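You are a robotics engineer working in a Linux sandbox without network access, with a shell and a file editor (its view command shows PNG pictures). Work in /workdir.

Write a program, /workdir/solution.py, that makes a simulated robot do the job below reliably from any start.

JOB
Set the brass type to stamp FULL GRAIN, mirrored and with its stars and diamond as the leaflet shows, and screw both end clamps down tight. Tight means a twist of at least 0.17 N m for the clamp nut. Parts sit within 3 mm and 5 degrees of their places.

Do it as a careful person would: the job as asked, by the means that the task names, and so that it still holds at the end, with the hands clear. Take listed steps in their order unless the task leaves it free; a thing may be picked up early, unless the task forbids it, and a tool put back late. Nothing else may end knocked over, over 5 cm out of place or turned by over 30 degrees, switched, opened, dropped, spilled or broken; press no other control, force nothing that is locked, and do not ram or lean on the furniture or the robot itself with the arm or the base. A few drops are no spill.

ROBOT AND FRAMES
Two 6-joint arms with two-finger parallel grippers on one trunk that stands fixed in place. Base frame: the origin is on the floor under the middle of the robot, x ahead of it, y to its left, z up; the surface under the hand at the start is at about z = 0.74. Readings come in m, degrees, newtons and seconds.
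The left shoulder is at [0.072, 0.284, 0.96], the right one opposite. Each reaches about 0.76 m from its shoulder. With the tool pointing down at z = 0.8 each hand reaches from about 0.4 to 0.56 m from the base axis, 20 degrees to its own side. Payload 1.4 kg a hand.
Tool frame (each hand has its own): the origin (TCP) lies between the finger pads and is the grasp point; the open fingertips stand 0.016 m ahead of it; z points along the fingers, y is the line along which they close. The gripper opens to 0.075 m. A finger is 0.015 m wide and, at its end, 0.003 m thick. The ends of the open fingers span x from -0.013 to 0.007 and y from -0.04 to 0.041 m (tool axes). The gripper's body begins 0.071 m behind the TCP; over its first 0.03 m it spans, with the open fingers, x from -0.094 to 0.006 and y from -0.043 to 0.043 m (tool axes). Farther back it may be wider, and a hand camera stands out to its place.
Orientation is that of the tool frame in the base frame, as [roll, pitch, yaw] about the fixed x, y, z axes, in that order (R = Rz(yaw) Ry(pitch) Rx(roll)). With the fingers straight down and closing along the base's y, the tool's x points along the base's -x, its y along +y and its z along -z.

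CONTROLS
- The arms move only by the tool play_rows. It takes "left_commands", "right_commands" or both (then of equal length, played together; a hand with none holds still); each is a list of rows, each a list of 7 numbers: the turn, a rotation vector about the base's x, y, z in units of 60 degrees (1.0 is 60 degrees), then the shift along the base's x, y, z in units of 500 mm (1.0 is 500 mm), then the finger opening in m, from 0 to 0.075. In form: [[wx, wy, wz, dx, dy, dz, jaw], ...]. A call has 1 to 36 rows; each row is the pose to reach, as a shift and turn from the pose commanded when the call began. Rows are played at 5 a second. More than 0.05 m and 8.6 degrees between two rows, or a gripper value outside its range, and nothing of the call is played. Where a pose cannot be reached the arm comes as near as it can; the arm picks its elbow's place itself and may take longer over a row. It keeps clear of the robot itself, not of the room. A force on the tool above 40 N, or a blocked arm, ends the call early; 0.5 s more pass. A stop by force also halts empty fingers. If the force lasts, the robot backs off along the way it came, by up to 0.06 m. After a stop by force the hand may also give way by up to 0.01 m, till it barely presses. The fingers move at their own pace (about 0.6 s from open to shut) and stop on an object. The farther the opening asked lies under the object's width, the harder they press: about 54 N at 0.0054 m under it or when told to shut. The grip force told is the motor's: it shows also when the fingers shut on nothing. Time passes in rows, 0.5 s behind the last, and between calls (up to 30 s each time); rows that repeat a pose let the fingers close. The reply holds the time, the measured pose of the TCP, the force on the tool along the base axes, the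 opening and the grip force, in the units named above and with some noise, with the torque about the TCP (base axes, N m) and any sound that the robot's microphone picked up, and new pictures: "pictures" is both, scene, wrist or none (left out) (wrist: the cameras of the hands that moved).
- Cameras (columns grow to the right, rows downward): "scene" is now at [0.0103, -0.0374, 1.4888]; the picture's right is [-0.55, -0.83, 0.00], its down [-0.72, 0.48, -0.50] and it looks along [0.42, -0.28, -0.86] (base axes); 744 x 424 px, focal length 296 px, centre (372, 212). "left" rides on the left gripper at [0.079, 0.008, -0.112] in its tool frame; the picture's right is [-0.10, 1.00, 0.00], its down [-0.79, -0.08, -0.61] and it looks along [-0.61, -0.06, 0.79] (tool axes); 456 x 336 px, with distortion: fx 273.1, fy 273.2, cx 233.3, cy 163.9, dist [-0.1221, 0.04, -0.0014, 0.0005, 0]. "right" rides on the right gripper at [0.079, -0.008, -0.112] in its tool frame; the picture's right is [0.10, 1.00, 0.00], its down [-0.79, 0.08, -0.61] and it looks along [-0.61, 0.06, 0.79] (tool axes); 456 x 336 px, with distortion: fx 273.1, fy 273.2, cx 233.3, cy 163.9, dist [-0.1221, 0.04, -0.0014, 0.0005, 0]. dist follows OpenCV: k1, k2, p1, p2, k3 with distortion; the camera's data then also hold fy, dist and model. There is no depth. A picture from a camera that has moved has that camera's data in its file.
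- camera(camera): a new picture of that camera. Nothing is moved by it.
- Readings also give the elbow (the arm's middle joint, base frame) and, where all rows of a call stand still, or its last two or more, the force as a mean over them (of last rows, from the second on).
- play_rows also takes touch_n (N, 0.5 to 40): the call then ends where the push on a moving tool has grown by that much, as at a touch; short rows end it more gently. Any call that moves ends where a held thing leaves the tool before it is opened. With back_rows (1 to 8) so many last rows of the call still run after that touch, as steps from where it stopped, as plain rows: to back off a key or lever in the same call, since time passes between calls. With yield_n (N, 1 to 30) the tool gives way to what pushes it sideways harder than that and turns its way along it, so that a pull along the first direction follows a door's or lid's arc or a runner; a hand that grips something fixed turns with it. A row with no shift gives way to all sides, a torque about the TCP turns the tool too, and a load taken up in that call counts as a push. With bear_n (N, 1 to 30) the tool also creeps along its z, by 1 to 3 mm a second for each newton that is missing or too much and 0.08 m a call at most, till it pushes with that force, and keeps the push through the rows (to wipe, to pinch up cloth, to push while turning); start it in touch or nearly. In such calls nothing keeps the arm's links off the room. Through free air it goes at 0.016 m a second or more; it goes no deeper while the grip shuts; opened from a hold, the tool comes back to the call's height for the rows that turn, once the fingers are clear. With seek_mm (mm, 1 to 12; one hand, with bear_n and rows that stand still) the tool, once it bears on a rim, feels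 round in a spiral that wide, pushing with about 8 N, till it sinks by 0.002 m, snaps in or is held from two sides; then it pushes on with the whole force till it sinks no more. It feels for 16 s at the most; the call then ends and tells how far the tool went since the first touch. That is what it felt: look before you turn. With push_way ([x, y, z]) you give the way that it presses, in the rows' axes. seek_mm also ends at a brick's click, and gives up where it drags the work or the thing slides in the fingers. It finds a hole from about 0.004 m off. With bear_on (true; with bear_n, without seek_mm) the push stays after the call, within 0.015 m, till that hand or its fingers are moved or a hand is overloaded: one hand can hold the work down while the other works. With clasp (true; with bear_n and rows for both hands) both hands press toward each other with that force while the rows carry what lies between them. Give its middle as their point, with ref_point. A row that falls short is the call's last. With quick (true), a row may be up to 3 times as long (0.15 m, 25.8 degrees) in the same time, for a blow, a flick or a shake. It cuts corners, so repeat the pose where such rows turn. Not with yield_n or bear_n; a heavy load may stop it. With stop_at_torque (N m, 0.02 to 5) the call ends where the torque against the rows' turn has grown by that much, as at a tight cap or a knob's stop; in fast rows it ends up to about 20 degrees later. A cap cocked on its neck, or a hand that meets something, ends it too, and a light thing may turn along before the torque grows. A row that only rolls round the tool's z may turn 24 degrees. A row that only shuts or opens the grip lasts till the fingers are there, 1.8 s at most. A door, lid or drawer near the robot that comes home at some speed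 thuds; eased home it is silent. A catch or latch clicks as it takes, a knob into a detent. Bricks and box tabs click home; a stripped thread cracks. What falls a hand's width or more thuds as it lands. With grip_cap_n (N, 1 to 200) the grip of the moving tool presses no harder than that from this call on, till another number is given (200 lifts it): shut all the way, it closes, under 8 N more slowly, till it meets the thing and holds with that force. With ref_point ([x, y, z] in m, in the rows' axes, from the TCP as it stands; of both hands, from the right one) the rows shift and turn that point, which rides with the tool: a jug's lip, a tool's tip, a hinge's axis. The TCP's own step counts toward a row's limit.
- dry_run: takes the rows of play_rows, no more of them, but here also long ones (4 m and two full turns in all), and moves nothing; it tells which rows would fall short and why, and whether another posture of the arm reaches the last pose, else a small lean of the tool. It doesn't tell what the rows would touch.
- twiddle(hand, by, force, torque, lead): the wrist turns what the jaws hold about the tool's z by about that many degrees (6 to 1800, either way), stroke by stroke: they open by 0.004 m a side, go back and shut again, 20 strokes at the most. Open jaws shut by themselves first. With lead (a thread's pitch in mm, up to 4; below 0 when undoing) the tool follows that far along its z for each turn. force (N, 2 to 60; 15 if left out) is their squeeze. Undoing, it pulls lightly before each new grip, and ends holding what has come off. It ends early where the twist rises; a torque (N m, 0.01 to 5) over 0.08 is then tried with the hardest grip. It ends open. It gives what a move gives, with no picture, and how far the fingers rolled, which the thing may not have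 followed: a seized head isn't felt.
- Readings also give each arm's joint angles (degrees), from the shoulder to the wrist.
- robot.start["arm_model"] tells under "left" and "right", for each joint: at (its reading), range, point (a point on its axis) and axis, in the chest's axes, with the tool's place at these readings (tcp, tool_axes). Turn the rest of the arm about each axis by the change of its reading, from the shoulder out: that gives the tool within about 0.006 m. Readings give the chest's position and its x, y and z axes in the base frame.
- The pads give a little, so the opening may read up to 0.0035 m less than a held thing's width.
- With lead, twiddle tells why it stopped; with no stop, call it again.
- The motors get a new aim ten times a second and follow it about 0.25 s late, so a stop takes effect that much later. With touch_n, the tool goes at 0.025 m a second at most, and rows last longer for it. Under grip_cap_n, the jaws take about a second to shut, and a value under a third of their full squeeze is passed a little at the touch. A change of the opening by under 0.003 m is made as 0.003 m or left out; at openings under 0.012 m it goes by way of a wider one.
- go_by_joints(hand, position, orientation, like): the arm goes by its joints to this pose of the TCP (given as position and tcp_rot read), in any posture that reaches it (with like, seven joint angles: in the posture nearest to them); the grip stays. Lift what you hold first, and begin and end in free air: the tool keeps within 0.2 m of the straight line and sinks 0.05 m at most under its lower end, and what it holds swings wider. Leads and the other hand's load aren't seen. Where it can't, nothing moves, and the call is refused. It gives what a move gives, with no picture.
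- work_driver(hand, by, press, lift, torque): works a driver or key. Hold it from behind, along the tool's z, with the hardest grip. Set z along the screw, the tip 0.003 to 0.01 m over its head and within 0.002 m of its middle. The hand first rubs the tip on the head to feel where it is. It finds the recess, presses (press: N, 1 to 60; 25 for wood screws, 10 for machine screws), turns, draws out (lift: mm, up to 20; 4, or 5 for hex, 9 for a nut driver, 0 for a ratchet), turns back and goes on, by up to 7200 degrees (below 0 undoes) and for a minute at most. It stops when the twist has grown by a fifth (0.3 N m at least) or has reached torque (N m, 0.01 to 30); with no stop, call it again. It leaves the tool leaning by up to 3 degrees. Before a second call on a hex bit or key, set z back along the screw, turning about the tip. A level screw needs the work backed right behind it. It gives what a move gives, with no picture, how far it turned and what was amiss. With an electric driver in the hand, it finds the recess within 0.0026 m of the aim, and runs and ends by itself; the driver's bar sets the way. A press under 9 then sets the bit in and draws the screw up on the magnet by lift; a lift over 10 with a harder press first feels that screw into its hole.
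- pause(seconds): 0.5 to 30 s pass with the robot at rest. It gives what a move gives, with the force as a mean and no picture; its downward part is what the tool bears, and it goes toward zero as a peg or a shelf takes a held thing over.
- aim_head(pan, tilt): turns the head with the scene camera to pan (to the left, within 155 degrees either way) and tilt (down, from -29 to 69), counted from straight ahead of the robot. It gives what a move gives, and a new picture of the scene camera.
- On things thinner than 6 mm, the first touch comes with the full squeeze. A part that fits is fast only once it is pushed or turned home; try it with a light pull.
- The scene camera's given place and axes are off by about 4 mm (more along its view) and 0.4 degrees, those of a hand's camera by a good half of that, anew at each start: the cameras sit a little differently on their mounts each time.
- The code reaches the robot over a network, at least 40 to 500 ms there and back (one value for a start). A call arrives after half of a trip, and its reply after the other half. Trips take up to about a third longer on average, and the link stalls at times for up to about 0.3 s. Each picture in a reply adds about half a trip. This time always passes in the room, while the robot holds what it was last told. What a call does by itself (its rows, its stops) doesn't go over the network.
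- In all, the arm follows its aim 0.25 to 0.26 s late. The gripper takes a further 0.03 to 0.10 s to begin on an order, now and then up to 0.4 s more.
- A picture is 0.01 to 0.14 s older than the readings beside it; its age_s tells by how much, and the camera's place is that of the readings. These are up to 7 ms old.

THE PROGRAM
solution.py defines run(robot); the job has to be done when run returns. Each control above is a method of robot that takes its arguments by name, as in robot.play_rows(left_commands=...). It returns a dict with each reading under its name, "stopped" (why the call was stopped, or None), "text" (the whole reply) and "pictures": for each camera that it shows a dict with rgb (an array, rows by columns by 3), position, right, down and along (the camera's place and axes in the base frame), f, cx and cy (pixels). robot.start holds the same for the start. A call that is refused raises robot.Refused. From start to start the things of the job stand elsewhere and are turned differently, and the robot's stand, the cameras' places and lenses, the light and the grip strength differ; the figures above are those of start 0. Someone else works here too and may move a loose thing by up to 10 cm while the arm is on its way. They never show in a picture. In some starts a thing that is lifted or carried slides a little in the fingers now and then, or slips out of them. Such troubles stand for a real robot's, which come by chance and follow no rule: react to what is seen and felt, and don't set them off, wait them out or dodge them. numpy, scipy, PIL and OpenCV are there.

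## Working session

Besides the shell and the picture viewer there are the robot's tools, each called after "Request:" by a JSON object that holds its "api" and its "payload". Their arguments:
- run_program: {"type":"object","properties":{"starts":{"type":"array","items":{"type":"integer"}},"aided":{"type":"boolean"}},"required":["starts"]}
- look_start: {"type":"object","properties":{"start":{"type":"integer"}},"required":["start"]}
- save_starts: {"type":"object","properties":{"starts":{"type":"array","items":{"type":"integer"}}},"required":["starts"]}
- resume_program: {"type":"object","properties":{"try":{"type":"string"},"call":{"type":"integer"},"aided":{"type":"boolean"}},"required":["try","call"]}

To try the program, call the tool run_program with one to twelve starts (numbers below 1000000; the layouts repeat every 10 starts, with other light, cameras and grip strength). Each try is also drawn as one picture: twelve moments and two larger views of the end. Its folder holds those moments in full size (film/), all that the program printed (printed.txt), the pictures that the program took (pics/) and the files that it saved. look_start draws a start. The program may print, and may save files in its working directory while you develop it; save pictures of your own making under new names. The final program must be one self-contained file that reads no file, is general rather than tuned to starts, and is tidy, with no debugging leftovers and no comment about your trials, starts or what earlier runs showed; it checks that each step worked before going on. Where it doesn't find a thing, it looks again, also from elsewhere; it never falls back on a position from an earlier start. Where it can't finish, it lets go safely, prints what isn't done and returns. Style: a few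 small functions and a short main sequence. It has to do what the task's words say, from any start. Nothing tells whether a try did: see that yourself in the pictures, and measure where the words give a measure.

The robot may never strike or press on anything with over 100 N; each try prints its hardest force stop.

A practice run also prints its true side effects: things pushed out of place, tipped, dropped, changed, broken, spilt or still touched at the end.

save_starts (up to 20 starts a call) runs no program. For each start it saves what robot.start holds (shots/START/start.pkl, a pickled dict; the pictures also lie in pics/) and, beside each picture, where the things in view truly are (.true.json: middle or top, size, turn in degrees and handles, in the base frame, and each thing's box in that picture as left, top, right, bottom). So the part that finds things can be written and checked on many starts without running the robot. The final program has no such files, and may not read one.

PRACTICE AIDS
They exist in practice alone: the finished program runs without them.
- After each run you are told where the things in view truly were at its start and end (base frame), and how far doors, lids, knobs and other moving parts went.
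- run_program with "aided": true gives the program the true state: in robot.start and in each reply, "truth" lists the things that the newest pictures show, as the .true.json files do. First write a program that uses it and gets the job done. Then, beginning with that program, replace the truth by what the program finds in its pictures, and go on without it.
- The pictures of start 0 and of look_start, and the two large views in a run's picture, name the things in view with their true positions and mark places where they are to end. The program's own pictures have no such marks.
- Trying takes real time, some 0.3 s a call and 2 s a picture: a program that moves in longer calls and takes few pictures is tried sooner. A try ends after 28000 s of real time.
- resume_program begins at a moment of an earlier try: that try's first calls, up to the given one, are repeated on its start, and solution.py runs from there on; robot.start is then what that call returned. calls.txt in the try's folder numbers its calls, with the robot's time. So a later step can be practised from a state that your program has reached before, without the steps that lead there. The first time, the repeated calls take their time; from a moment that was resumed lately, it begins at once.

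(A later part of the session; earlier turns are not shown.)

```bash
cd /workdir && ls && wc -l src/*.py && cat mk.sh && cat src/a_base.py src/b_shapes.py src/c_see.py
```

```text
__pycache__
body.py
cal0.py
cal1.py
cal2.py
cal3.py
dev.py
ds
dump.py
ed.py
geo1.py
geo2.py
gl1.py
gl2.py
glyphs.pkl
hp.pkl
kin.py
lg.sh
lib0.py
mk.sh
mont.py
old
out.txt
ov.sh
pics
replay.py
rp
runs
runs_005_start12.pkl
runs_005_start5.pkl
seg0.py
shots
solution.py
src
start0
t0.py
t1.py
t10.py
t11.py
t12.py
t13.py
t14.py
t15.py
t16.py
t17.py
t18.py
t19.py
t2.py
t20.py
t21.py
t22.py
t23.py
t24.py
t25.py
t26.py
t27.py
t28.py
t29.py
t3.py
t30.py
t31.py
t32.py
t33.py
t34.py
t35.py
t36.py
t37.py
t38.py
t39.py
t4.py
t5.py
t6.py
t7.py
t8.py
t9.py
v
vis0.py
zoom.py
  130 src/a_base.py
  163 src/b_shapes.py
  239 src/c_see.py
   90 src/d_arm.py
   61 src/e_find.py
  178 src/f_bench.py
   73 src/f_fallen.py
  155 src/g_move.py
  153 src/h_plan.py
  351 src/i_job.py
   32 src/x_exp.py
   18 src/x_nut.py
   17 src/x_settle.py
   59 src/x_survey.py
   99 src/z_dev.py
 1818 total
#!/bin/bash
# [STOP=n] mk.sh [run checkpoint] : builds the practice version of solution.py
cd /workdir/src; cat a_base.py b_shapes.py c_see.py d_arm.py e_find.py f_bench.py f_fallen.py g_move.py h_plan.py i_job.py z_dev.py > ../solution.py
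if [ -n "$1" ]; then echo "RESUME = ('$1', '$2')" >> ../solution.py; grep "CHECKPOINT $2\$" ../runs/$1/out.txt; fi
if [ -n "$STOP" ]; then echo "STOP = $STOP" >> ../solution.py; fi
if [ -n "$EXP" ]; then cat $EXP >> ../solution.py; fi
python3 -m py_compile ../solution.py
"""Sets FULL GRAIN in the type holder and screws both end clamps down.

Lengths are in mm and angles in degrees; poses are 4 x 4 matrices. The arms' readings are some
degrees off, so a Kalman filter learns their errors, together with the places of the things, from
the edges that the hand cameras see. Every grasp is planned against a model of the table.
"""
import functools
import itertools
from collections import namedtuple

import cv2
import numpy as np
from numpy.linalg import inv, norm
from scipy.ndimage import find_objects, label
from scipy.spatial import ConvexHull
from scipy.spatial.transform import Rotation

TABLE_Z = 740.0


class Trouble(Exception):
    """A step did not work out, and may be tried again."""


class Hopeless(Exception):
    """The job cannot be finished."""


# ---------------------------------------------------------------- poses

def pose(xyz=(0, 0, 0), turn=(0, 0, 0)):
    """The pose with this position and this rotation vector."""
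    m = np.eye(4)
    m[:3, :3] = cv2.Rodrigues(np.radians(np.array(turn, float)))[0]
    m[:3, 3] = xyz
    return m


def six(m):
    """Position and rotation vector of a pose."""
    return np.r_[m[:3, 3], Rotation.from_matrix(m[:3, :3]).as_rotvec(degrees=True)]


def spin(axis, angle):
    """The turn about the x, y or z axis (0, 1, 2), for one angle or for many."""
    a = np.radians(angle)
    m = np.tile(np.eye(4), np.shape(a) + (1, 1))
    i, j = (axis + 1) % 3, (axis + 2) % 3
    m[..., i, i] = m[..., j, j] = np.cos(a)
    m[..., j, i], m[..., i, j] = np.sin(a), -np.sin(a)
    return m


def shift(x=0.0, y=0.0, z=0.0):
    m = np.eye(4)
    m[:3, 3] = x, y, z
    return m


def nudged(m, change):
    """The pose shifted, and turned about its own origin, along the outer axes."""
    out = pose(turn=change[3:]) @ m
    out[:3, 3] = m[:3, 3] + change[:3]
    return out


def between(a, b):
    """The change that nudges pose a to pose b."""
    return np.r_[b[:3, 3] - a[:3, 3], six(b @ inv(a))[3:]]


def apply(m, points):
    return points @ np.swapaxes(m[..., :3, :3], -1, -2) + (m[:3, 3] if m.ndim == 2 else m[..., None, :3, 3])


def heading(m):
    return np.degrees(np.arctan2(m[1, 0], m[0, 0]))


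def tilt(m):
    return np.degrees(np.arccos(np.clip(m[2, 2], -1, 1)))


def far(point, others):
    return all(norm(point - other) > 18 for other in others)


def unit(v):
    return v / (norm(v, axis=-1, keepdims=True) + 1e-12)


# ---------------------------------------------------------------- kinematics

DOWN = spin(1, 180)
AXES = 2, 1, 1, 1, 2, 0
LINKS = [shift(20), shift(z=264) @ spin(1, -90), shift(245, 0, 60), shift(74.1), shift(),
         spin(1, 90) @ shift(44, 0, 166.2)]
LOWEST, HIGHEST = np.array([[-120, -60, 32, -86, -80, -115], [120, 115, 165, 86, 80, 115.0]])


def chain(root, q):
    """The frames of the six joints and, last, that of the tool."""
    frames = [root]
    for k in range(6):
        frames.append(frames[-1] @ spin(AXES[k], q[..., k]) @ LINKS[k])
    return frames


def joints(root, tool):
    """The joint angles for one or many poses of the tool; the elbow is under 15 if out of reach."""
    tool = inv(root) @ tool
    wrist = tool[..., :3, 3] - 44 * tool[..., :3, 0] - 166.2 * tool[..., :3, 2]
    yaw = np.degrees(np.arctan2(wrist[..., 1], wrist[..., 0]))
    hand = spin(2, -yaw) @ tool
    side, pitch = np.arcsin(hand[..., 1, 2]), np.arctan2(-hand[..., 2, 2], hand[..., 0, 2])
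    out = np.hypot(wrist[..., 0], wrist[..., 1]) - 20 - 74.1 * np.cos(pitch)
    up = wrist[..., 2] + 74.1 * np.sin(pitch)
    upper, fore = 264, np.hypot(245, 60)
    bend = np.arccos(np.clip((out ** 2 + up ** 2 - upper ** 2 - fore ** 2) / (2 * upper * fore), -1, 1))
    lift = np.arctan2(out, up) - np.arctan2(fore * np.sin(bend), upper + fore * np.cos(bend))
    elbow = bend + np.arctan2(60, 245)
    rest = spin(2, -np.degrees(side)) @ spin(1, -np.degrees(pitch)) @ hand
    roll = np.arctan2(rest[..., 2, 1], rest[..., 1, 1])
    return np.stack([yaw, *np.degrees([lift, elbow, pitch - lift - elbow + np.pi / 2, side, roll])], -1)


def leeway(q):
    """How far the joints are from the ends of their useful ranges."""
    return np.minimum(q - LOWEST, HIGHEST - q).min(-1)

# ---------------------------------------------------------------- shapes

TABLE, DARK, STEEL, FLANK, BRASS, GLYPH, CAP, WOOD, SPARES, PAPER, UNKNOWN = range(11)
# How each stuff shows in the features of a picture: its cool or warm tint, and whether it is also bright.
LOOKS = np.float32([(0, 0), (1, 0), (.3, 0), (.4, 0), (-1, 0), (-1, 1.5), (.9, 1), (-1, .3), (-1, .3), (.8, 0), (0, 0)])
CONTRAST = np.zeros((11, 11, 3), np.float32)  # Colour weights that rise by about 1 from one stuff to the other.
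for (_a, _b), _w in {(BRASS, TABLE): (0, 0, 1), (BRASS, STEEL): (0, 0, 1.6), (BRASS, DARK): (-5, 0, 5),
                     (BRASS, GLYPH): (0, 1, 0), (DARK, TABLE): (1.1, .4, -.5), (DARK, STEEL): (.6, .6, .6),
                     (DARK, CAP): (.4, .4, .4), (TABLE, CAP): (-3, 0, 3.4), (WOOD, TABLE): (-.8, 0, 1.7),
                     (TABLE, PAPER): (-2.5, 0, 2.5), (BRASS, FLANK): (-2, 0, 3), (BRASS, PAPER): (-2, 0, 2.6)}.items():
    CONTRAST[_a, _b], CONTRAST[_b, _a] = _w, np.negative(_w)


def prism(outline, low, high):
    return np.array([(x, y, z) for z in (low, high) for x, y in outline], float)


def box(xs, ys, zs):
    return np.array(list(itertools.product(xs, ys, zs)), float)


def ring(x, y, radius, corners=16):
    a = np.arange(corners) * 2 * np.pi / corners
    return np.c_[x + radius * np.cos(a), y + radius * np.sin(a)]


class Shape:
    """Convex solids (corners, stuff), and outlines on their tops (outline, height, stuff inside, outside)."""

    def __init__(self, solids, marks=(), step=2.0):
        self.solids, self.marks = [corners for corners, _ in solids], marks
        self.stuff = np.array([stuff for _, stuff in solids])
        self.corners = np.vstack(self.solids)
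        self.middle = (self.corners.min(0) + self.corners.max(0)) / 2
        self.radius = norm(self.corners - self.middle, axis=1).max()
        hulls = [ConvexHull(corners) for corners in self.solids]
        faces = [np.unique(hull.equations.round(5), axis=0) for hull in hulls]
        self.planes = np.array([np.resize(f, (max(map(len, faces)), 4)) for f in faces])
        lines = [(*line, k, self.stuff[k], -1) for k, hull in enumerate(hulls) for line in self.creases(hull)]
        for outline, z, inner, outer in marks:
            way = np.sign(cv2.contourArea(np.float32(outline), True))
            corners = np.c_[outline, np.full(len(outline), z)]
            for a, b in zip(corners, np.roll(corners, -1, 0)):
                out = unit(np.cross(b - a, (0, 0, way)))
                lines.append((a, b, out * 1e-6 + (0, 0, 1), out * 1e-6 - (0, 0, 1), -1, inner, outer))
        samples = [(a + (b - a) * (k + .5) / n, unit(b - a), *rest) for a, b, *rest in lines
                   for n in [max(1, int(norm(b - a) / step))] for k in range(n)]
        self.at, self.along, self.face1, self.face2, self.owner, self.inner, self.outer = map(np.array, zip(*samples))

    @staticmethod
    def creases(hull):
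        for k, (facet, others) in enumerate(zip(hull.simplices, hull.neighbors)):
            for opposite, other in enumerate(others):
                one, two = hull.equations[[k, other], :3]
                if other > k and one @ two < 0.999:
                    yield *hull.points[np.delete(facet, opposite)], one, two

    def hits(self, eye, rays):
        """For each ray and solid, at how many ray lengths the ray enters it."""
        slope = (rays @ self.planes[..., :3].reshape(-1, 3).T).reshape(len(rays), *self.planes.shape[:2])
        steps = -(self.planes[..., :3] @ eye + self.planes[..., 3]) / (slope + 1e-12)
        enter, leave = np.where(slope < 0, steps, -np.inf).max(2), np.where(slope < 0, np.inf, steps).min(2)
        return np.where((enter < leave) & (enter > 0), enter, np.inf)

    def laid(self, up):
        """The pose in which it lies on the table, over the origin, with this direction of its own upward."""
        turn = spin(1, -np.degrees(np.arctan2(np.hypot(*up[:2]), up[2]))) @ spin(2, -np.degrees(np.arctan2(up[1], up[0])))
        return shift(*-apply(turn, self.middle)[:2], TABLE_Z - apply(turn, self.corners)[:, 2].min()) @ turn

    def resting(self, place):
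        """The pose in which it lies on the face that is lowest at this pose."""
        ups = -ConvexHull(self.corners).equations[:, :3].round(6) + 0.0
        return self.laid(ups[np.argmax(ups @ place[2, :3])])

    def distance(self, points):
        """About how far the points lie outside the shape."""
        return (points @ self.planes[..., :3].reshape(-1, 3).T + self.planes[..., 3].ravel()).reshape(
            len(points), *self.planes.shape[:2]).max(2).min(1)


# Width of each type, and its sign as it prints (outlines in 0.096 mm, holes after a bar).
TYPES = {
    'star': (12, '0,54 12,21 47,27 24,0 47,-27 12,-21 0,-54 -12,-21 -47,-27 -24,0 -47,27 -12,21'),
    'diamond': (9, '0,52 33,0 0,-52 -33,0'),
    'F': (13, '-52,-70 -52,70 52,70 52,47 -23,47 -23,4 50,4 50,-19 -23,-19 -23,-70'),
    'U': (14, '-61,70 -32,70 -32,-16 -24,-40 0,-49 24,-40 32,-16 32,70 61,70 61,-17 53,-47 32,-66 0,-72 '
              '-32,-66 -53,-47 -61,-17'),
    'L': (13, '-52,70 -23,70 -23,-47 52,-47 52,-70 -52,-70'),
    'G': (15, '64,34 48,60 4,72 -35,64 -60,39 -68,0 -60,-39 -35,-64 4,-72 40,-66 68,-48 68,4 6,4 6,-18 42,-18 '
              '42,-37 4,-49 -28,-36 -39,0 -28,36 4,49 27,43 38,27'),
    'R': (16, '-64,-70 -64,70 10,70 37,65 54,49 59,27 52,3 27,-12 64,-70 31,-70 -1,-16 -35,-16 -35,-70|'
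              '-35,6 7,6 24,12 29,26 24,41 6,47 -35,47'),
    'A': (16, '-68,-70 -17,70 17,70 68,-70 39,-70 26,-34 -26,-34 -39,-70|-19,-12 0,48 19,-12'),
    'I': (8, '-15,-70 -15,70 15,70 15,-70'),
    'N': (14, '-60,-70 -60,70 -26,70 34,-38 34,70 60,70 60,-70 26,-70 -34,38 -34,-70'),
    'E': (14, '-57,-70 -57,70 53,70 53,47 -28,47 -28,12 47,12 47,-10 -28,-10 -28,-47 57,-47 57,-70'),
    'T': (15, '-60,70 60,70 60,47 15,47 15,-70 -15,-70 -15,47 -60,47'),
    'O': (16, '0,72 37,64 61,39 70,0 61,-39 37,-64 0,-72 -37,-64 -61,-39 -70,0 -61,39 -37,64|'
              '0,49 30,36 40,0 30,-36 0,-49 -30,-36 -40,0 -30,36')}
TEXT = ['star', *'FULL', 'diamond', *'GRAIN', 'star']
TYPE_HEIGHT, SHOULDER = 23.0, 21.3
BASE_TOP, FLOOR, WALL_TOP, CHANNEL_END, STUD, STUD_TOP = 12.0, 34.0, 42.0, 79.3, 118.0, 33.5
FOOT, HOLE, THREAD_TOP, SLIDE = 6.0, 13.0, 24.0, 11.0
PAD_FRONT, PAD_BACK, TIP = 7.0, -3.5, 16.0


def glyph(name):
    """The mirrored outlines of a sign, as seen on its type from above."""
    return [np.array([p.split(',') for p in loop.split()], float) * (-.096, .096) for loop in TYPES[name][1].split('|')]


def type_shape(name):
    half = TYPES[name][0] / 2
    return Shape([(box((-half, half), (-10, 10), (0, SHOULDER)), BRASS)],
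                 [(loop, TYPE_HEIGHT, *((BRASS, GLYPH) if k else (GLYPH, BRASS))) for k, loop in enumerate(glyph(name))])


def holder_shape():
    solids = [(box((-137.7, 137.7), (-29.7, 29.7), (0, BASE_TOP)), DARK)]
    for ys, top in ((-10.5, 10.5), FLOOR), ((-16.4, -10.5), WALL_TOP), ((10.5, 16.4), WALL_TOP):
        solids += [(box((-CHANNEL_END, CHANNEL_END), ys, zs), stuff)
                   for zs, stuff in (((BASE_TOP, top - .2), FLANK), ((top - .2, top), STEEL))]
    solids += [(prism(ring(x, 0, 3, 10), BASE_TOP, STUD_TOP), STEEL) for x in (-STUD, STUD)]
    return Shape(solids, [(ring(x, y, 3.5, 8), BASE_TOP + 1, STEEL, DARK) for x in (-68, 68) for y in (-24, 24)], step=3)


def finger_solids(side, opening):
    """A finger in the tool frame: its pointed end and its thick root."""
    levels = [(TIP, PAD_BACK, 0, 2.85), (-11, -28.3, .3, 7.6), (-60, -107, 5.5, 28)]
    rings = [box((PAD_FRONT, back), side * (opening / 2 + np.array(ys)), (z,)) for z, back, *ys in levels]
    return [np.vstack(rings[:2]), np.vstack(rings[1:])]


def fingers(opening):
    return Shape([pair for side in (1, -1) for pair in zip(finger_solids(side, opening), (DARK, UNKNOWN))], step=1.5)


@functools.cache
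def hand_points(shut, opened):
    """Points all over the hand, with the room that its fingers sweep between two openings."""
    points = [(x, side * y, z) for z in (16, 14, 12, 9, 6, 3, 0, -4, -8, -13, -19, -26, -35, -46) for side in (1, -1)
              for back, thick in [[np.interp(z, (-46, -11, TIP), ends) for ends in ((-85, -28.3, PAD_BACK), (22, 7.6, 2.85))]]
              for x in np.linspace(back, PAD_FRONT, 4 + (16 - z) // 8) for y in np.linspace(shut / 2, opened / 2 + thick, 3)]
    return np.vstack([points, box(np.linspace(-98, 10, 7), np.linspace(-62, 62, 8), (-55, -105)),
                      apply(shift(85, 0, -118) @ spin(1, -38), box((-22, 0, 22), (-26, -9, 9, 26), (-22, -7, 7, 22))),
                      box((20, 35, 50), (-10, 10), [-95]), box((-85, -44, -3), (-40, 0, 40), (-170, -240))])


SHAPES = {name: type_shape(name) for name in TYPES}
SHAPES['holder'] = holder_shape()
SHAPES['clamp'] = Shape([(box((-25, -21), (-11, 11), (FOOT, 34)), DARK), (box((-25, 25), (-11, 11), (0, FOOT)), DARK)])
SHAPES['nut'] = Shape([(prism(ring(0, 0, 12.2), 10, 22), STEEL), (prism(ring(0, 0, 6), 0, 10), STEEL)],
                      [(ring(0, 0, 11.8), 22, CAP, TABLE), (ring(0, 0, 3.3, 24), 22, DARK, CAP)])

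SHAPES['board'] = Shape([(box((-82, 82), (-85, 85), (0, 13)), WOOD), (box((-73, 73), (-76, 76), (13, 32)), SPARES)], step=5)
SHAPES['leaflet'] = Shape([(box((-212, 212), (y, y + 19), (-3, 0)), PAPER if y < 80 else UNKNOWN) for y in range(0, 300, 19)],
                          [(box(xs, ys, [0])[[0, 1, 3, 2], :2], 0, BRASS, PAPER) for xs, ys in (
                              ((-77, -24), (180, 207)), ((22, 80), (182, 204)), ((-64, 14), (74, 85)), ((88, 168), (57, 69)))], step=8)
SHAPES['chest'] = Shape([(box((-150, 151), (-420, 420), (0, 153)), UNKNOWN)], step=500)
SHAPES['surroundings'] = Shape([(box(*sides), UNKNOWN) for sides in (
    ((-900, -385), (-120, 130), (0, 80)), ((-900, -385), (130, 600), (0, 255)), ((570, 900), (-600, 600), (0, 255)))], step=500)
PARTS = TEXT + ['clamp', 'nut'] * 2
PERIOD = dict.fromkeys(SHAPES, 360) | dict.fromkeys(['star', 'diamond', *'INO'], 180) | {'nut': 15}  # Of the symmetry.
# ---------------------------------------------------------------- estimation

class Belief:
    """Mean and covariance of everything that is estimated."""

    def __init__(self):
        self.x, self.cov = np.zeros(0), np.zeros((0, 0))

    def add(self, sigma, mean=0.0):
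        known = len(self.x)
        self.x = np.r_[self.x, np.zeros(len(sigma)) + mean]
        self.cov = np.pad(self.cov, (0, len(sigma)))
        self.cov[known:, known:] = np.diag(np.square(sigma))
        return np.arange(known, len(self.x))

    def forget(self, slots, keep, sigma):
        self.x[slots] *= keep
        self.cov[slots] *= keep
        self.cov[:, slots] *= keep
        self.cov[slots, slots] += (1 - keep ** 2) * np.square(sigma)

    def spread(self, function, slots):
        """For a pose that depends on these slots: its covariance, and the filter's gain for it."""
        centre = function(self.x)
        steps = np.eye(len(self.x))[slots] * 0.01
        slope = np.array([between(centre, function(self.x + step)) for step in steps]).T * 100
        cross = self.cov[:, slots] @ slope.T
        own = slope @ cross[slots] + np.diag(np.square([.08, .08, .2, .1, .1, .1]))
        return own, cross @ inv(own)


class Thing:
    """A thing that lies on the table, sits on another thing (its base), or rides in the tool frame of an arm."""

    def __init__(self, belief, name, place, sigma, shape=None):
        self.belief, self.name, self.shape = belief, name, shape or SHAPES[name]
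        self.own, self.seen, self.clarity = belief.add(sigma), None, np.inf
        self.put(place, sigma)

    def put(self, place, sigma, arm=None, base=None):
        self.belief.forget(self.own, 0, sigma)
        self.guess, self.arm, self.base = place, arm, base
        self.slots = np.r_[self.own, base.own] if base else self.own

    def at(self, x=None):
        place = nudged(self.guess, (self.belief.x if x is None else x)[self.own])
        return self.base.at(x) @ place if self.base else place

    def loosen(self, sigma):
        """Allows for it having shifted by about this much."""
        self.belief.cov[self.own, self.own] += np.square(sigma)


# ---------------------------------------------------------------- pictures

# The share of edges that agree, less a toll for a great change; how many of the sign's agree, less half of all.
Fit = namedtuple('Fit', 'share sign change cov')


def sample(image, pixels):
    flat = np.float32(pixels).reshape(len(pixels), -1, 2)
    found = cv2.remap(image, flat, None, cv2.INTER_CUBIC, borderMode=cv2.BORDER_REPLICATE)
    return found.reshape(pixels.shape[:-1] + image.shape[2:])


def fill(image, outline, value, border=0):
    outline = np.int32(np.round(np.clip(outline, -3e4, 3e4) * 16))
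    cv2.fillPoly(image, [outline], value, shift=4)
    if border:
        cv2.polylines(image, [outline], True, value, int(2 * border), shift=4)


class View:
    """A picture, in linear colours in which the table is white, with the pose of its camera."""

    def __init__(self, belief, picture, eye, slots, arm=None):
        self.belief, self.eye, self.slots, self.arm = belief, eye, slots, arm
        self.focal = np.array([picture['f'], picture.get('fy', picture['f'])])
        self.centre, self.lens = np.array([picture['cx'], picture['cy']]), np.array(picture.get('dist', [0.0] * 5))
        self.colour = (np.float32(picture['rgb']) / 255) ** 2.2
        self.free = np.zeros(self.colour.shape[:2], np.uint8)
        self.free[4:-4, 4:-4] = 1

    def balance(self, pixels):
        """Scales the colours by those of the table, which most of these pixels show."""
        colours = sample(self.colour, pixels[self.shows(pixels)])
        light = colours.sum(1)
        self.colour /= np.median(colours[light >= np.percentile(light, 50)], 0)
        red, green, blue = np.moveaxis(cv2.GaussianBlur(self.colour, (0, 0), .6), -1, 0)
        tint = np.clip(9 * (blue - red) / (red + green + blue + .1), -1, 1)
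        shine = np.clip(cv2.dilate(green * (tint < -.9), np.ones((21, 21))), .5, 1)
        self.features = np.dstack([tint, tint ** 2 * np.clip(3 * green / shine - 1.2, 0, 1.5)])

    def pixels(self, points):
        """Where points of the camera's frame show."""
        x, y = np.moveaxis(points[..., :2] / np.maximum(points[..., 2:], 1), -1, 0)
        k1, k2, p1, p2, _ = self.lens
        r2 = np.minimum(x * x + y * y, 2)
        gain = 1 + k1 * r2 + k2 * r2 * r2
        bent = x * gain + 2 * p1 * x * y + p2 * (r2 + 2 * x * x), y * gain + p1 * (r2 + 2 * y * y) + 2 * p2 * x * y
        return np.stack(bent, -1) * self.focal + self.centre

    def rays(self, pixels):
        flat = cv2.undistortPoints(((pixels - self.centre) / self.focal).reshape(-1, 1, 2), np.eye(3), self.lens)
        return np.c_[flat[:, 0], np.ones(len(flat))]

    def ground(self, pixels, height):
        """Where these pixels lie in the base frame, at this height above the table."""
        eye = self.eye(self.belief.x)
        rays = self.rays(pixels) @ eye[:3, :3].T
        return eye[:3, 3] + rays * (TABLE_Z + height - eye[2, 3]) / np.minimum(rays[:, 2:], -.01)

    def clarity(self, point):
        """How many pixels a millimetre of a level face there takes up, at the least."""
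        sight = self.eye(self.belief.x)[:3, 3] - point
        return self.focal[0] * sight[2] / (sight @ sight)

    def cover(self, bodies, border):
        """Which pixels the bodies (shape, pose) cover, with a border."""
        rows, columns = self.free.shape
        grid = np.mgrid[.5:columns:2, .5:rows:2].T
        mask = np.isfinite(cast(bodies, self.rays(grid))[0]).reshape(grid.shape[:2])
        return cv2.dilate(np.uint8(mask).repeat(2, 0).repeat(2, 1), np.ones((2 * border + 1,) * 2)) > 0

    def shows(self, pixels):
        u, v = np.moveaxis(np.clip(pixels, 0, np.array(self.free.shape[::-1]) - 1).round().astype(int), -1, 0)
        return self.free[v, u] > 0

    def relative(self, thing, x):
        """The pose of a thing in the camera's frame."""
        return inv(self.arm.mount(x) if thing.arm else self.eye(x)) @ thing.at(x)

    def bodies(self, things, skip=None):
        """Shapes and poses of the things in the camera's frame."""
        back, mount = inv(self.eye(self.belief.x)), inv(self.arm.mount(self.belief.x)) if self.arm else None
        return [(thing.shape, (mount if thing.arm else back) @ thing.at())
                for thing in things if thing is not skip and thing.arm in (None, self.arm)]


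def cast(bodies, rays):
    """Depth and stuff of the first of the bodies (shape, pose) that each ray of the camera meets."""
    depth, stuff, ways = np.full(len(rays), np.inf), np.full(len(rays), TABLE), unit(rays)
    for shape, place in bodies:
        middle = apply(place, shape.middle)
        near = np.flatnonzero(middle @ middle - np.maximum(ways @ middle, 0) ** 2 < shape.radius ** 2)
        if not len(near):
            continue
        hits = shape.hits(inv(place)[:3, 3], rays[near] @ place[:3, :3])
        first = hits.min(1) < depth[near]
        depth[near[first]], stuff[near[first]] = hits.min(1)[first], shape.stuff[hits.argmin(1)[first]]
    return depth, stuff


def edges(view, shape, place, others):
    """The edges of a shape that show well: pixels, normals, colour weights, how they move with the pose, which are marks."""
    turn, points = place[:3, :3].T, apply(place, shape.at)
    rim = ((shape.face1 @ turn) * points).sum(1) * ((shape.face2 @ turn) * points).sum(1) < 0
    k = np.flatnonzero(rim & view.shows(view.pixels(points)) & (points[:, 2] > 30))
    points, out = points[k], unit(np.cross(shape.along[k] @ turn, points[k]))
    out *= np.sign((out * ((shape.face1[k] + shape.face2[k]) @ turn)).sum(1, keepdims=True))
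    own = shape.hits(inv(place)[:3, 3], points @ turn.T)
    own[shape.owner[k, None] == np.arange(own.shape[1])] = np.inf
    clear = np.minimum(own.min(1), cast(others, points)[0]) > 1 - 0.7 / points[:, 2]
    depth, beyond = cast([(shape, place)] + others, points + out * points[:, 2:] * 2 / view.focal[0])
    weights = CONTRAST[shape.inner[k], np.where(shape.outer[k] < 0, beyond, shape.outer[k])]
    good = clear & (depth > 1 - 4 / points[:, 2]) & weights.any(1)
    points, out, k = points[good], out[good], k[good]
    pixels = view.pixels(points)
    normals = unit(view.pixels(points + shape.along[k] @ turn * .01) - pixels)[:, ::-1] * (1, -1)
    normals *= np.sign(((view.pixels(points + out * .01) - pixels) * normals).sum(1, keepdims=True))
    moves = [np.eye(3)[i] if i < 3 else np.cross(np.radians(np.eye(3)[i - 3]), points - place[:3, 3]) for i in range(6)]
    moves = np.stack([view.pixels(points + move * .01) - pixels for move in moves], -1) * 100
    return pixels, normals, weights[good], moves, shape.owner[k] < 0


def snap(view, pixels, normals, weights, reach):
    """How far along each normal the edge lies, and how strong it is."""
    steps = np.arange(-reach - 1, reach + 1.01, .5)
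    line = pixels[:, None] + steps[:, None] * normals[:, None]
    aside = normals[:, None, ::-1] * (.6, -.6)
    profile = np.einsum('nsc,nc->ns', sample(view.colour, line + aside) + sample(view.colour, line - aside), weights)
    rise, steps = (profile[:, 4:] + profile[:, 3:-1] - profile[:, 1:-3] - profile[:, :-4]) / 6, steps[2:-2]
    peaks = np.where((rise[:, 1:-1] >= rise[:, :-2]) & (rise[:, 1:-1] >= rise[:, 2:]), rise[:, 1:-1], 0)
    rows, k = np.arange(len(rise)), (peaks * np.exp(-.5 * (steps[1:-1] / reach) ** 2)).argmax(1)
    before, peak, after = (rise[rows, k + i] for i in range(3))
    return steps[k + 1] + np.clip((before - after) / np.minimum(before - 2 * peak + after, -1e-9), -1, 1) / 4, peaks[rows, k]


def rough_fit(view, found, prior, boldness):
    """The change of pose that puts the edges on contrast, by sampling ever more closely."""
    pixels, normals, weights, moves, _ = (a[::max(1, len(a) // 120)] for a in found)
    mean, cov, chance = np.zeros(6), prior * boldness, np.random.default_rng(0)
    for _ in range(9):
        width = np.sqrt(np.einsum('nik,kl,nil->n', moves, cov, moves).mean())
        if width < 1.5:
            break
        gap = np.clip(width / 3, 1.5, 6)
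        soft = cv2.GaussianBlur(np.minimum(view.colour, 1.3), (0, 0), gap / 2)
        tries = chance.multivariate_normal(mean, cov, 500)
        spots = pixels + np.einsum('nik,mk->mni', moves, tries)
        rise = ((sample(soft, spots + gap * normals) - sample(soft, spots - gap * normals)) * weights).sum(2)
        score = np.where(view.shows(spots), np.tanh(rise * 3), .2).mean(1)
        best = tries[np.argsort(-score + .004 * ((tries @ inv(prior)) * tries).sum(1))[:25]]
        mean, cov = best.mean(0), np.cov(best.T) + cov * .1
    return mean


def fine_fit(view, shape, place, prior, others, change):
    """Draws the edges of a shape to those of the picture, beginning with a change of its pose."""
    stiff = np.pad(inv(prior), (0, 1))
    stiff[6, 6] = 0.3 ** -2  # The last unknown is how far light spills over dark edges.
    for reach in (4, 2.5, 2):
        pixels, normals, weights, moves, marks = edges(view, shape, nudged(place, change), others)
        if len(pixels) < 10:
            return Fit(0, 0, change, prior)
        offset, strength = snap(view, pixels, normals, weights, reach)
        slope = np.c_[np.einsum('nik,ni->nk', moves, normals), np.sign(weights.sum(1))]
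        wanted, miss = offset + slope[:, :6] @ change, offset
        for scale in (reach / 2, reach / 3, reach / 4, reach / 4):
            trust = np.clip(strength / .05 - .5, 0, 1) / (1 + (miss / scale) ** 2) / (.12 * max(1, len(miss) / 30))
            cov = inv(stiff + (slope.T * trust) @ slope)
            solved = cov @ (slope.T * trust) @ wanted
            miss = wanted - slope @ solved
        change = solved[:6]
    agree = (strength > .04) & (abs(miss) < 1)
    return Fit(agree.mean() - change @ inv(prior) @ change / 150, np.sum(agree[marks] - .5), change, cov[:6, :6])


def fit(view, shape, place, prior, others):
    """The best fit of a shape to the picture; None if it is hidden."""
    found, fits = edges(view, shape, place, others), []
    if len(found[0]) < 10:
        return None
    for boldness in 1, .2, 2.5, .5, 0:
        start = rough_fit(view, found, prior, boldness)
        fits.append(fine_fit(view, shape, place, prior, others, start))
        if fits[-1].share > .85 or not start.any() and boldness >= 1:
            break
    return max(fits, key=lambda one: one.share)
```

```bash
cd /workdir && cat src/d_arm.py src/e_find.py
```

```text
# ---------------------------------------------------------------- arms

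SLACK = [.5, .5, .4, .12, .12, .12]  # What the error model leaves over at one pose.


def read_pose(reply, side):
    m = shift(*np.multiply(reply[side + '_position'], 1000))
    m[:3, :3] = Rotation.from_euler('xyz', reply[side + '_tcp_rot'], degrees=True).as_matrix()
    return m


def camera_pose(picture):
    m = shift(*np.multiply(picture['position'], 1000))
    m[:3, :3] = Rotation.from_matrix(np.c_[picture['right'], picture['down'], picture['along']]).as_matrix()
    return m


class ArmModel:
    """Tells where an arm's tool and camera truly are, given what its motors read."""

    def __init__(self, belief, side):
        self.belief, self.side, sign = belief, side, 1 if side == 'left' else -1
        self.root = shift(60, 300 * sign, 960)
        self.nominal_mount = shift(79.5, 7.8 * sign, -111.7) @ spin(2, 90 + 5.6 * sign) @ spin(0, -37.7)
        self.root_slots = belief.add([6, 6, 6, .6, .6, .6], [0, 0, 0, 0, -.75, 0])
        self.joint_slots = belief.add([2, 2, 2, 2.5, 3, 4])
        self.sag_slots = belief.add([0, .15, .2, .3, .5, 0], [0, 0, 0, .5, .8, 0])
        self.tool_slots = belief.add([.7, .7, .7, .3, .3, .3])
        self.slack_slots = belief.add(SLACK)
        self.mount_slots = belief.add([2.2, 1.8, 2.5, .25, .25, .25])
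        self.slots = np.arange(self.root_slots[0], self.mount_slots[-1] + 1)
        self.usual = belief.x[self.slots], np.sqrt(belief.cov[self.slots, self.slots])

    def forget(self):
        """Drops what has been learnt about the joints."""
        mean, sigma = self.usual
        self.belief.forget(self.slots[:-6], 0, sigma[:-6])
        self.belief.x[self.slots[:-6]] = mean[:-6]

    def loads(self, q):
        """The torques of the arm's own weight on its joints."""
        frames = chain(self.root, q)
        spots = [frame[..., :3, 3] for frame in frames]
        masses = [(1.3, (spots[1] + spots[2]) / 2), (1.0, (spots[2] + spots[3]) / 2), (.7, spots[4]),
                  (.8, (frames[6] @ shift(-40, 0, -80))[..., :3, 3])]
        torques = np.zeros_like(q)
        for k in range(1, 5):
            moment = sum(np.cross(at - spots[k], (0, 0, -.0098 * mass)) for mass, at in masses[k - 1:])
            torques[..., k] = (moment * frames[k][..., :3, AXES[k]]).sum(-1)
        return torques

    def truth(self, reading):
        """The true pose of the tool at this reading, as a function of the estimates."""
        q = joints(self.root, reading)
        loads = self.loads(q)

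        def tool(x):
            bent = q + x[self.joint_slots] + x[self.sag_slots] * loads
            end = chain(nudged(self.root, x[self.root_slots]), bent)[-1] @ nudged(np.eye(4), x[self.tool_slots])
            return nudged(end, x[self.slack_slots])
        return tool

    def angles(self, tool):
        """What the joints read when the tool truly is at one or many poses."""
        x = self.belief.x
        bent = joints(nudged(self.root, x[self.root_slots]), tool @ inv(nudged(np.eye(4), x[self.tool_slots])))
        q = bent - x[self.joint_slots]
        return q - x[self.sag_slots] * self.loads(q)

    def reading_for(self, tool):
        reading = chain(self.root, self.angles(tool))[-1]
        return reading @ inv(self.truth(reading)(self.belief.x)) @ tool

    def over(self, tool, rise):
        """The pose so much higher; where the joints don't allow that, the arm swings up from its shoulder."""
        if leeway(self.angles(shift(z=rise) @ tool)) > 0:
            return shift(z=rise) @ tool
        shoulder = self.root @ spin(2, self.angles(tool)[0]) @ LINKS[0]
        return shoulder @ spin(1, -np.degrees(rise / norm((tool - shoulder)[:2, 3]))) @ inv(shoulder) @ tool

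    def mount(self, x):
        return nudged(self.nominal_mount, x[self.mount_slots])

    def view(self, picture, reading, opening):
        """The picture of the hand's camera, with the gripper masked out."""
        tool = self.truth(reading)
        view = View(self.belief, picture, lambda x: tool(x) @ self.mount(x), self.slots, self)
        view.free[view.cover([(fingers(opening), inv(self.mount(self.belief.x)))], 3)] = 0
        view.free[240:] = 0
        return view
# ---------------------------------------------------------------- finding things

def locate(view, thing, others, needed=.52):
    """Fits a thing to the picture and updates the belief. Tells whether it is there, or None if it is hidden."""
    belief, slots = thing.belief, np.r_[view.slots, thing.slots]
    before = belief.x.copy()
    for _ in range(3):
        prior, gain = belief.spread(lambda x: view.relative(thing, x), slots)
        found = fit(view, thing.shape, view.relative(thing, belief.x), prior, view.bodies(others, thing))
        if found is None or found.share < needed:
            belief.x = before
            return found and False
        *_, change, cov = found
        belief.x = belief.x + gain @ change
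        if norm(change) < 6:
            break
    belief.cov = belief.cov - gain @ (prior - cov) @ gain.T
    return True


def paint(view, shape, place):
    """The features that a shape at this pose would show, and the pixel at which that patch begins."""
    solids = sorted(zip((apply(place, solid) for solid in shape.solids), shape.stuff), key=lambda s: -norm(s[0].mean(0)))
    outlines = [(cv2.convexHull(np.float32(view.pixels(points)))[:, 0], stuff) for points, stuff in solids]
    outlines += [(view.pixels(apply(place, np.c_[outline, np.full(len(outline), z)])), stuff)
                 for outline, z, stuff, _ in shape.marks if place[:3, 2] @ place[:3, 3] + z < 0]
    corners = np.clip(np.vstack([outline for outline, _ in outlines]), -200, 900)
    low = np.floor(corners.min(0)) - 2
    size = np.int32(corners.max(0) - low + 4)[::-1]
    stuffs = np.zeros(size * 2, np.uint8)
    for outline, stuff in outlines:
        fill(stuffs, (outline - low) * 2 + .5, int(stuff))
    return cv2.GaussianBlur(LOOKS[stuffs], (0, 0), 2)[::2, ::2], low


def best_guesses(view, features, guesses, reach):
    """Slides each guess (name, pose on the table) to where it looks most like the picture; best first."""
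    rated, pad, back = [], 300, inv(view.eye(view.belief.x))
    features = cv2.copyMakeBorder(features, pad, pad + 400, pad, pad + 400, cv2.BORDER_CONSTANT)
    for name, place in guesses:
        patch, low = paint(view, SHAPES[name], back @ place)
        u, v = np.int32(low) + pad - reach
        window = features[v:v + len(patch) + 2 * reach, u:u + patch.shape[1] + 2 * reach]
        match = cv2.matchTemplate(window, patch, cv2.TM_CCORR) - np.square(patch).sum() / 2
        _, score, _, offset = cv2.minMaxLoc(match)
        rated.append((score, name, place, np.subtract(offset, reach)))
    for score, name, place, offset in sorted(rated, key=lambda guess: -guess[0]):
        middle = apply(place, SHAPES[name].middle)
        moved = view.ground(view.pixels(apply(back, middle[None])) + offset, middle[2] - TABLE_Z)[0]
        yield score, name, shift(*(moved - middle)) @ place


def blobs(view, features):
    """Patches that are warmer or cooler than the table: place, whether warm, and size in pixels."""
    eye = view.eye(view.belief.x)[:3, 3]
    for warm, mask in (True, features[..., 0] < -.8), (False, features[..., 0] > .45):
        _, _, stats, middles = cv2.connectedComponentsWithStats(cv2.morphologyEx(np.uint8(mask), cv2.MORPH_OPEN, np.ones((3, 3))))
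        for (*_, width, height, area), point in zip(stats[1:], view.ground(middles, 15)[1:]):
            if 80 < area * (norm(point - eye) / view.focal[0]) ** 2 < 5000:
                yield point, warm, max(width, height)
```

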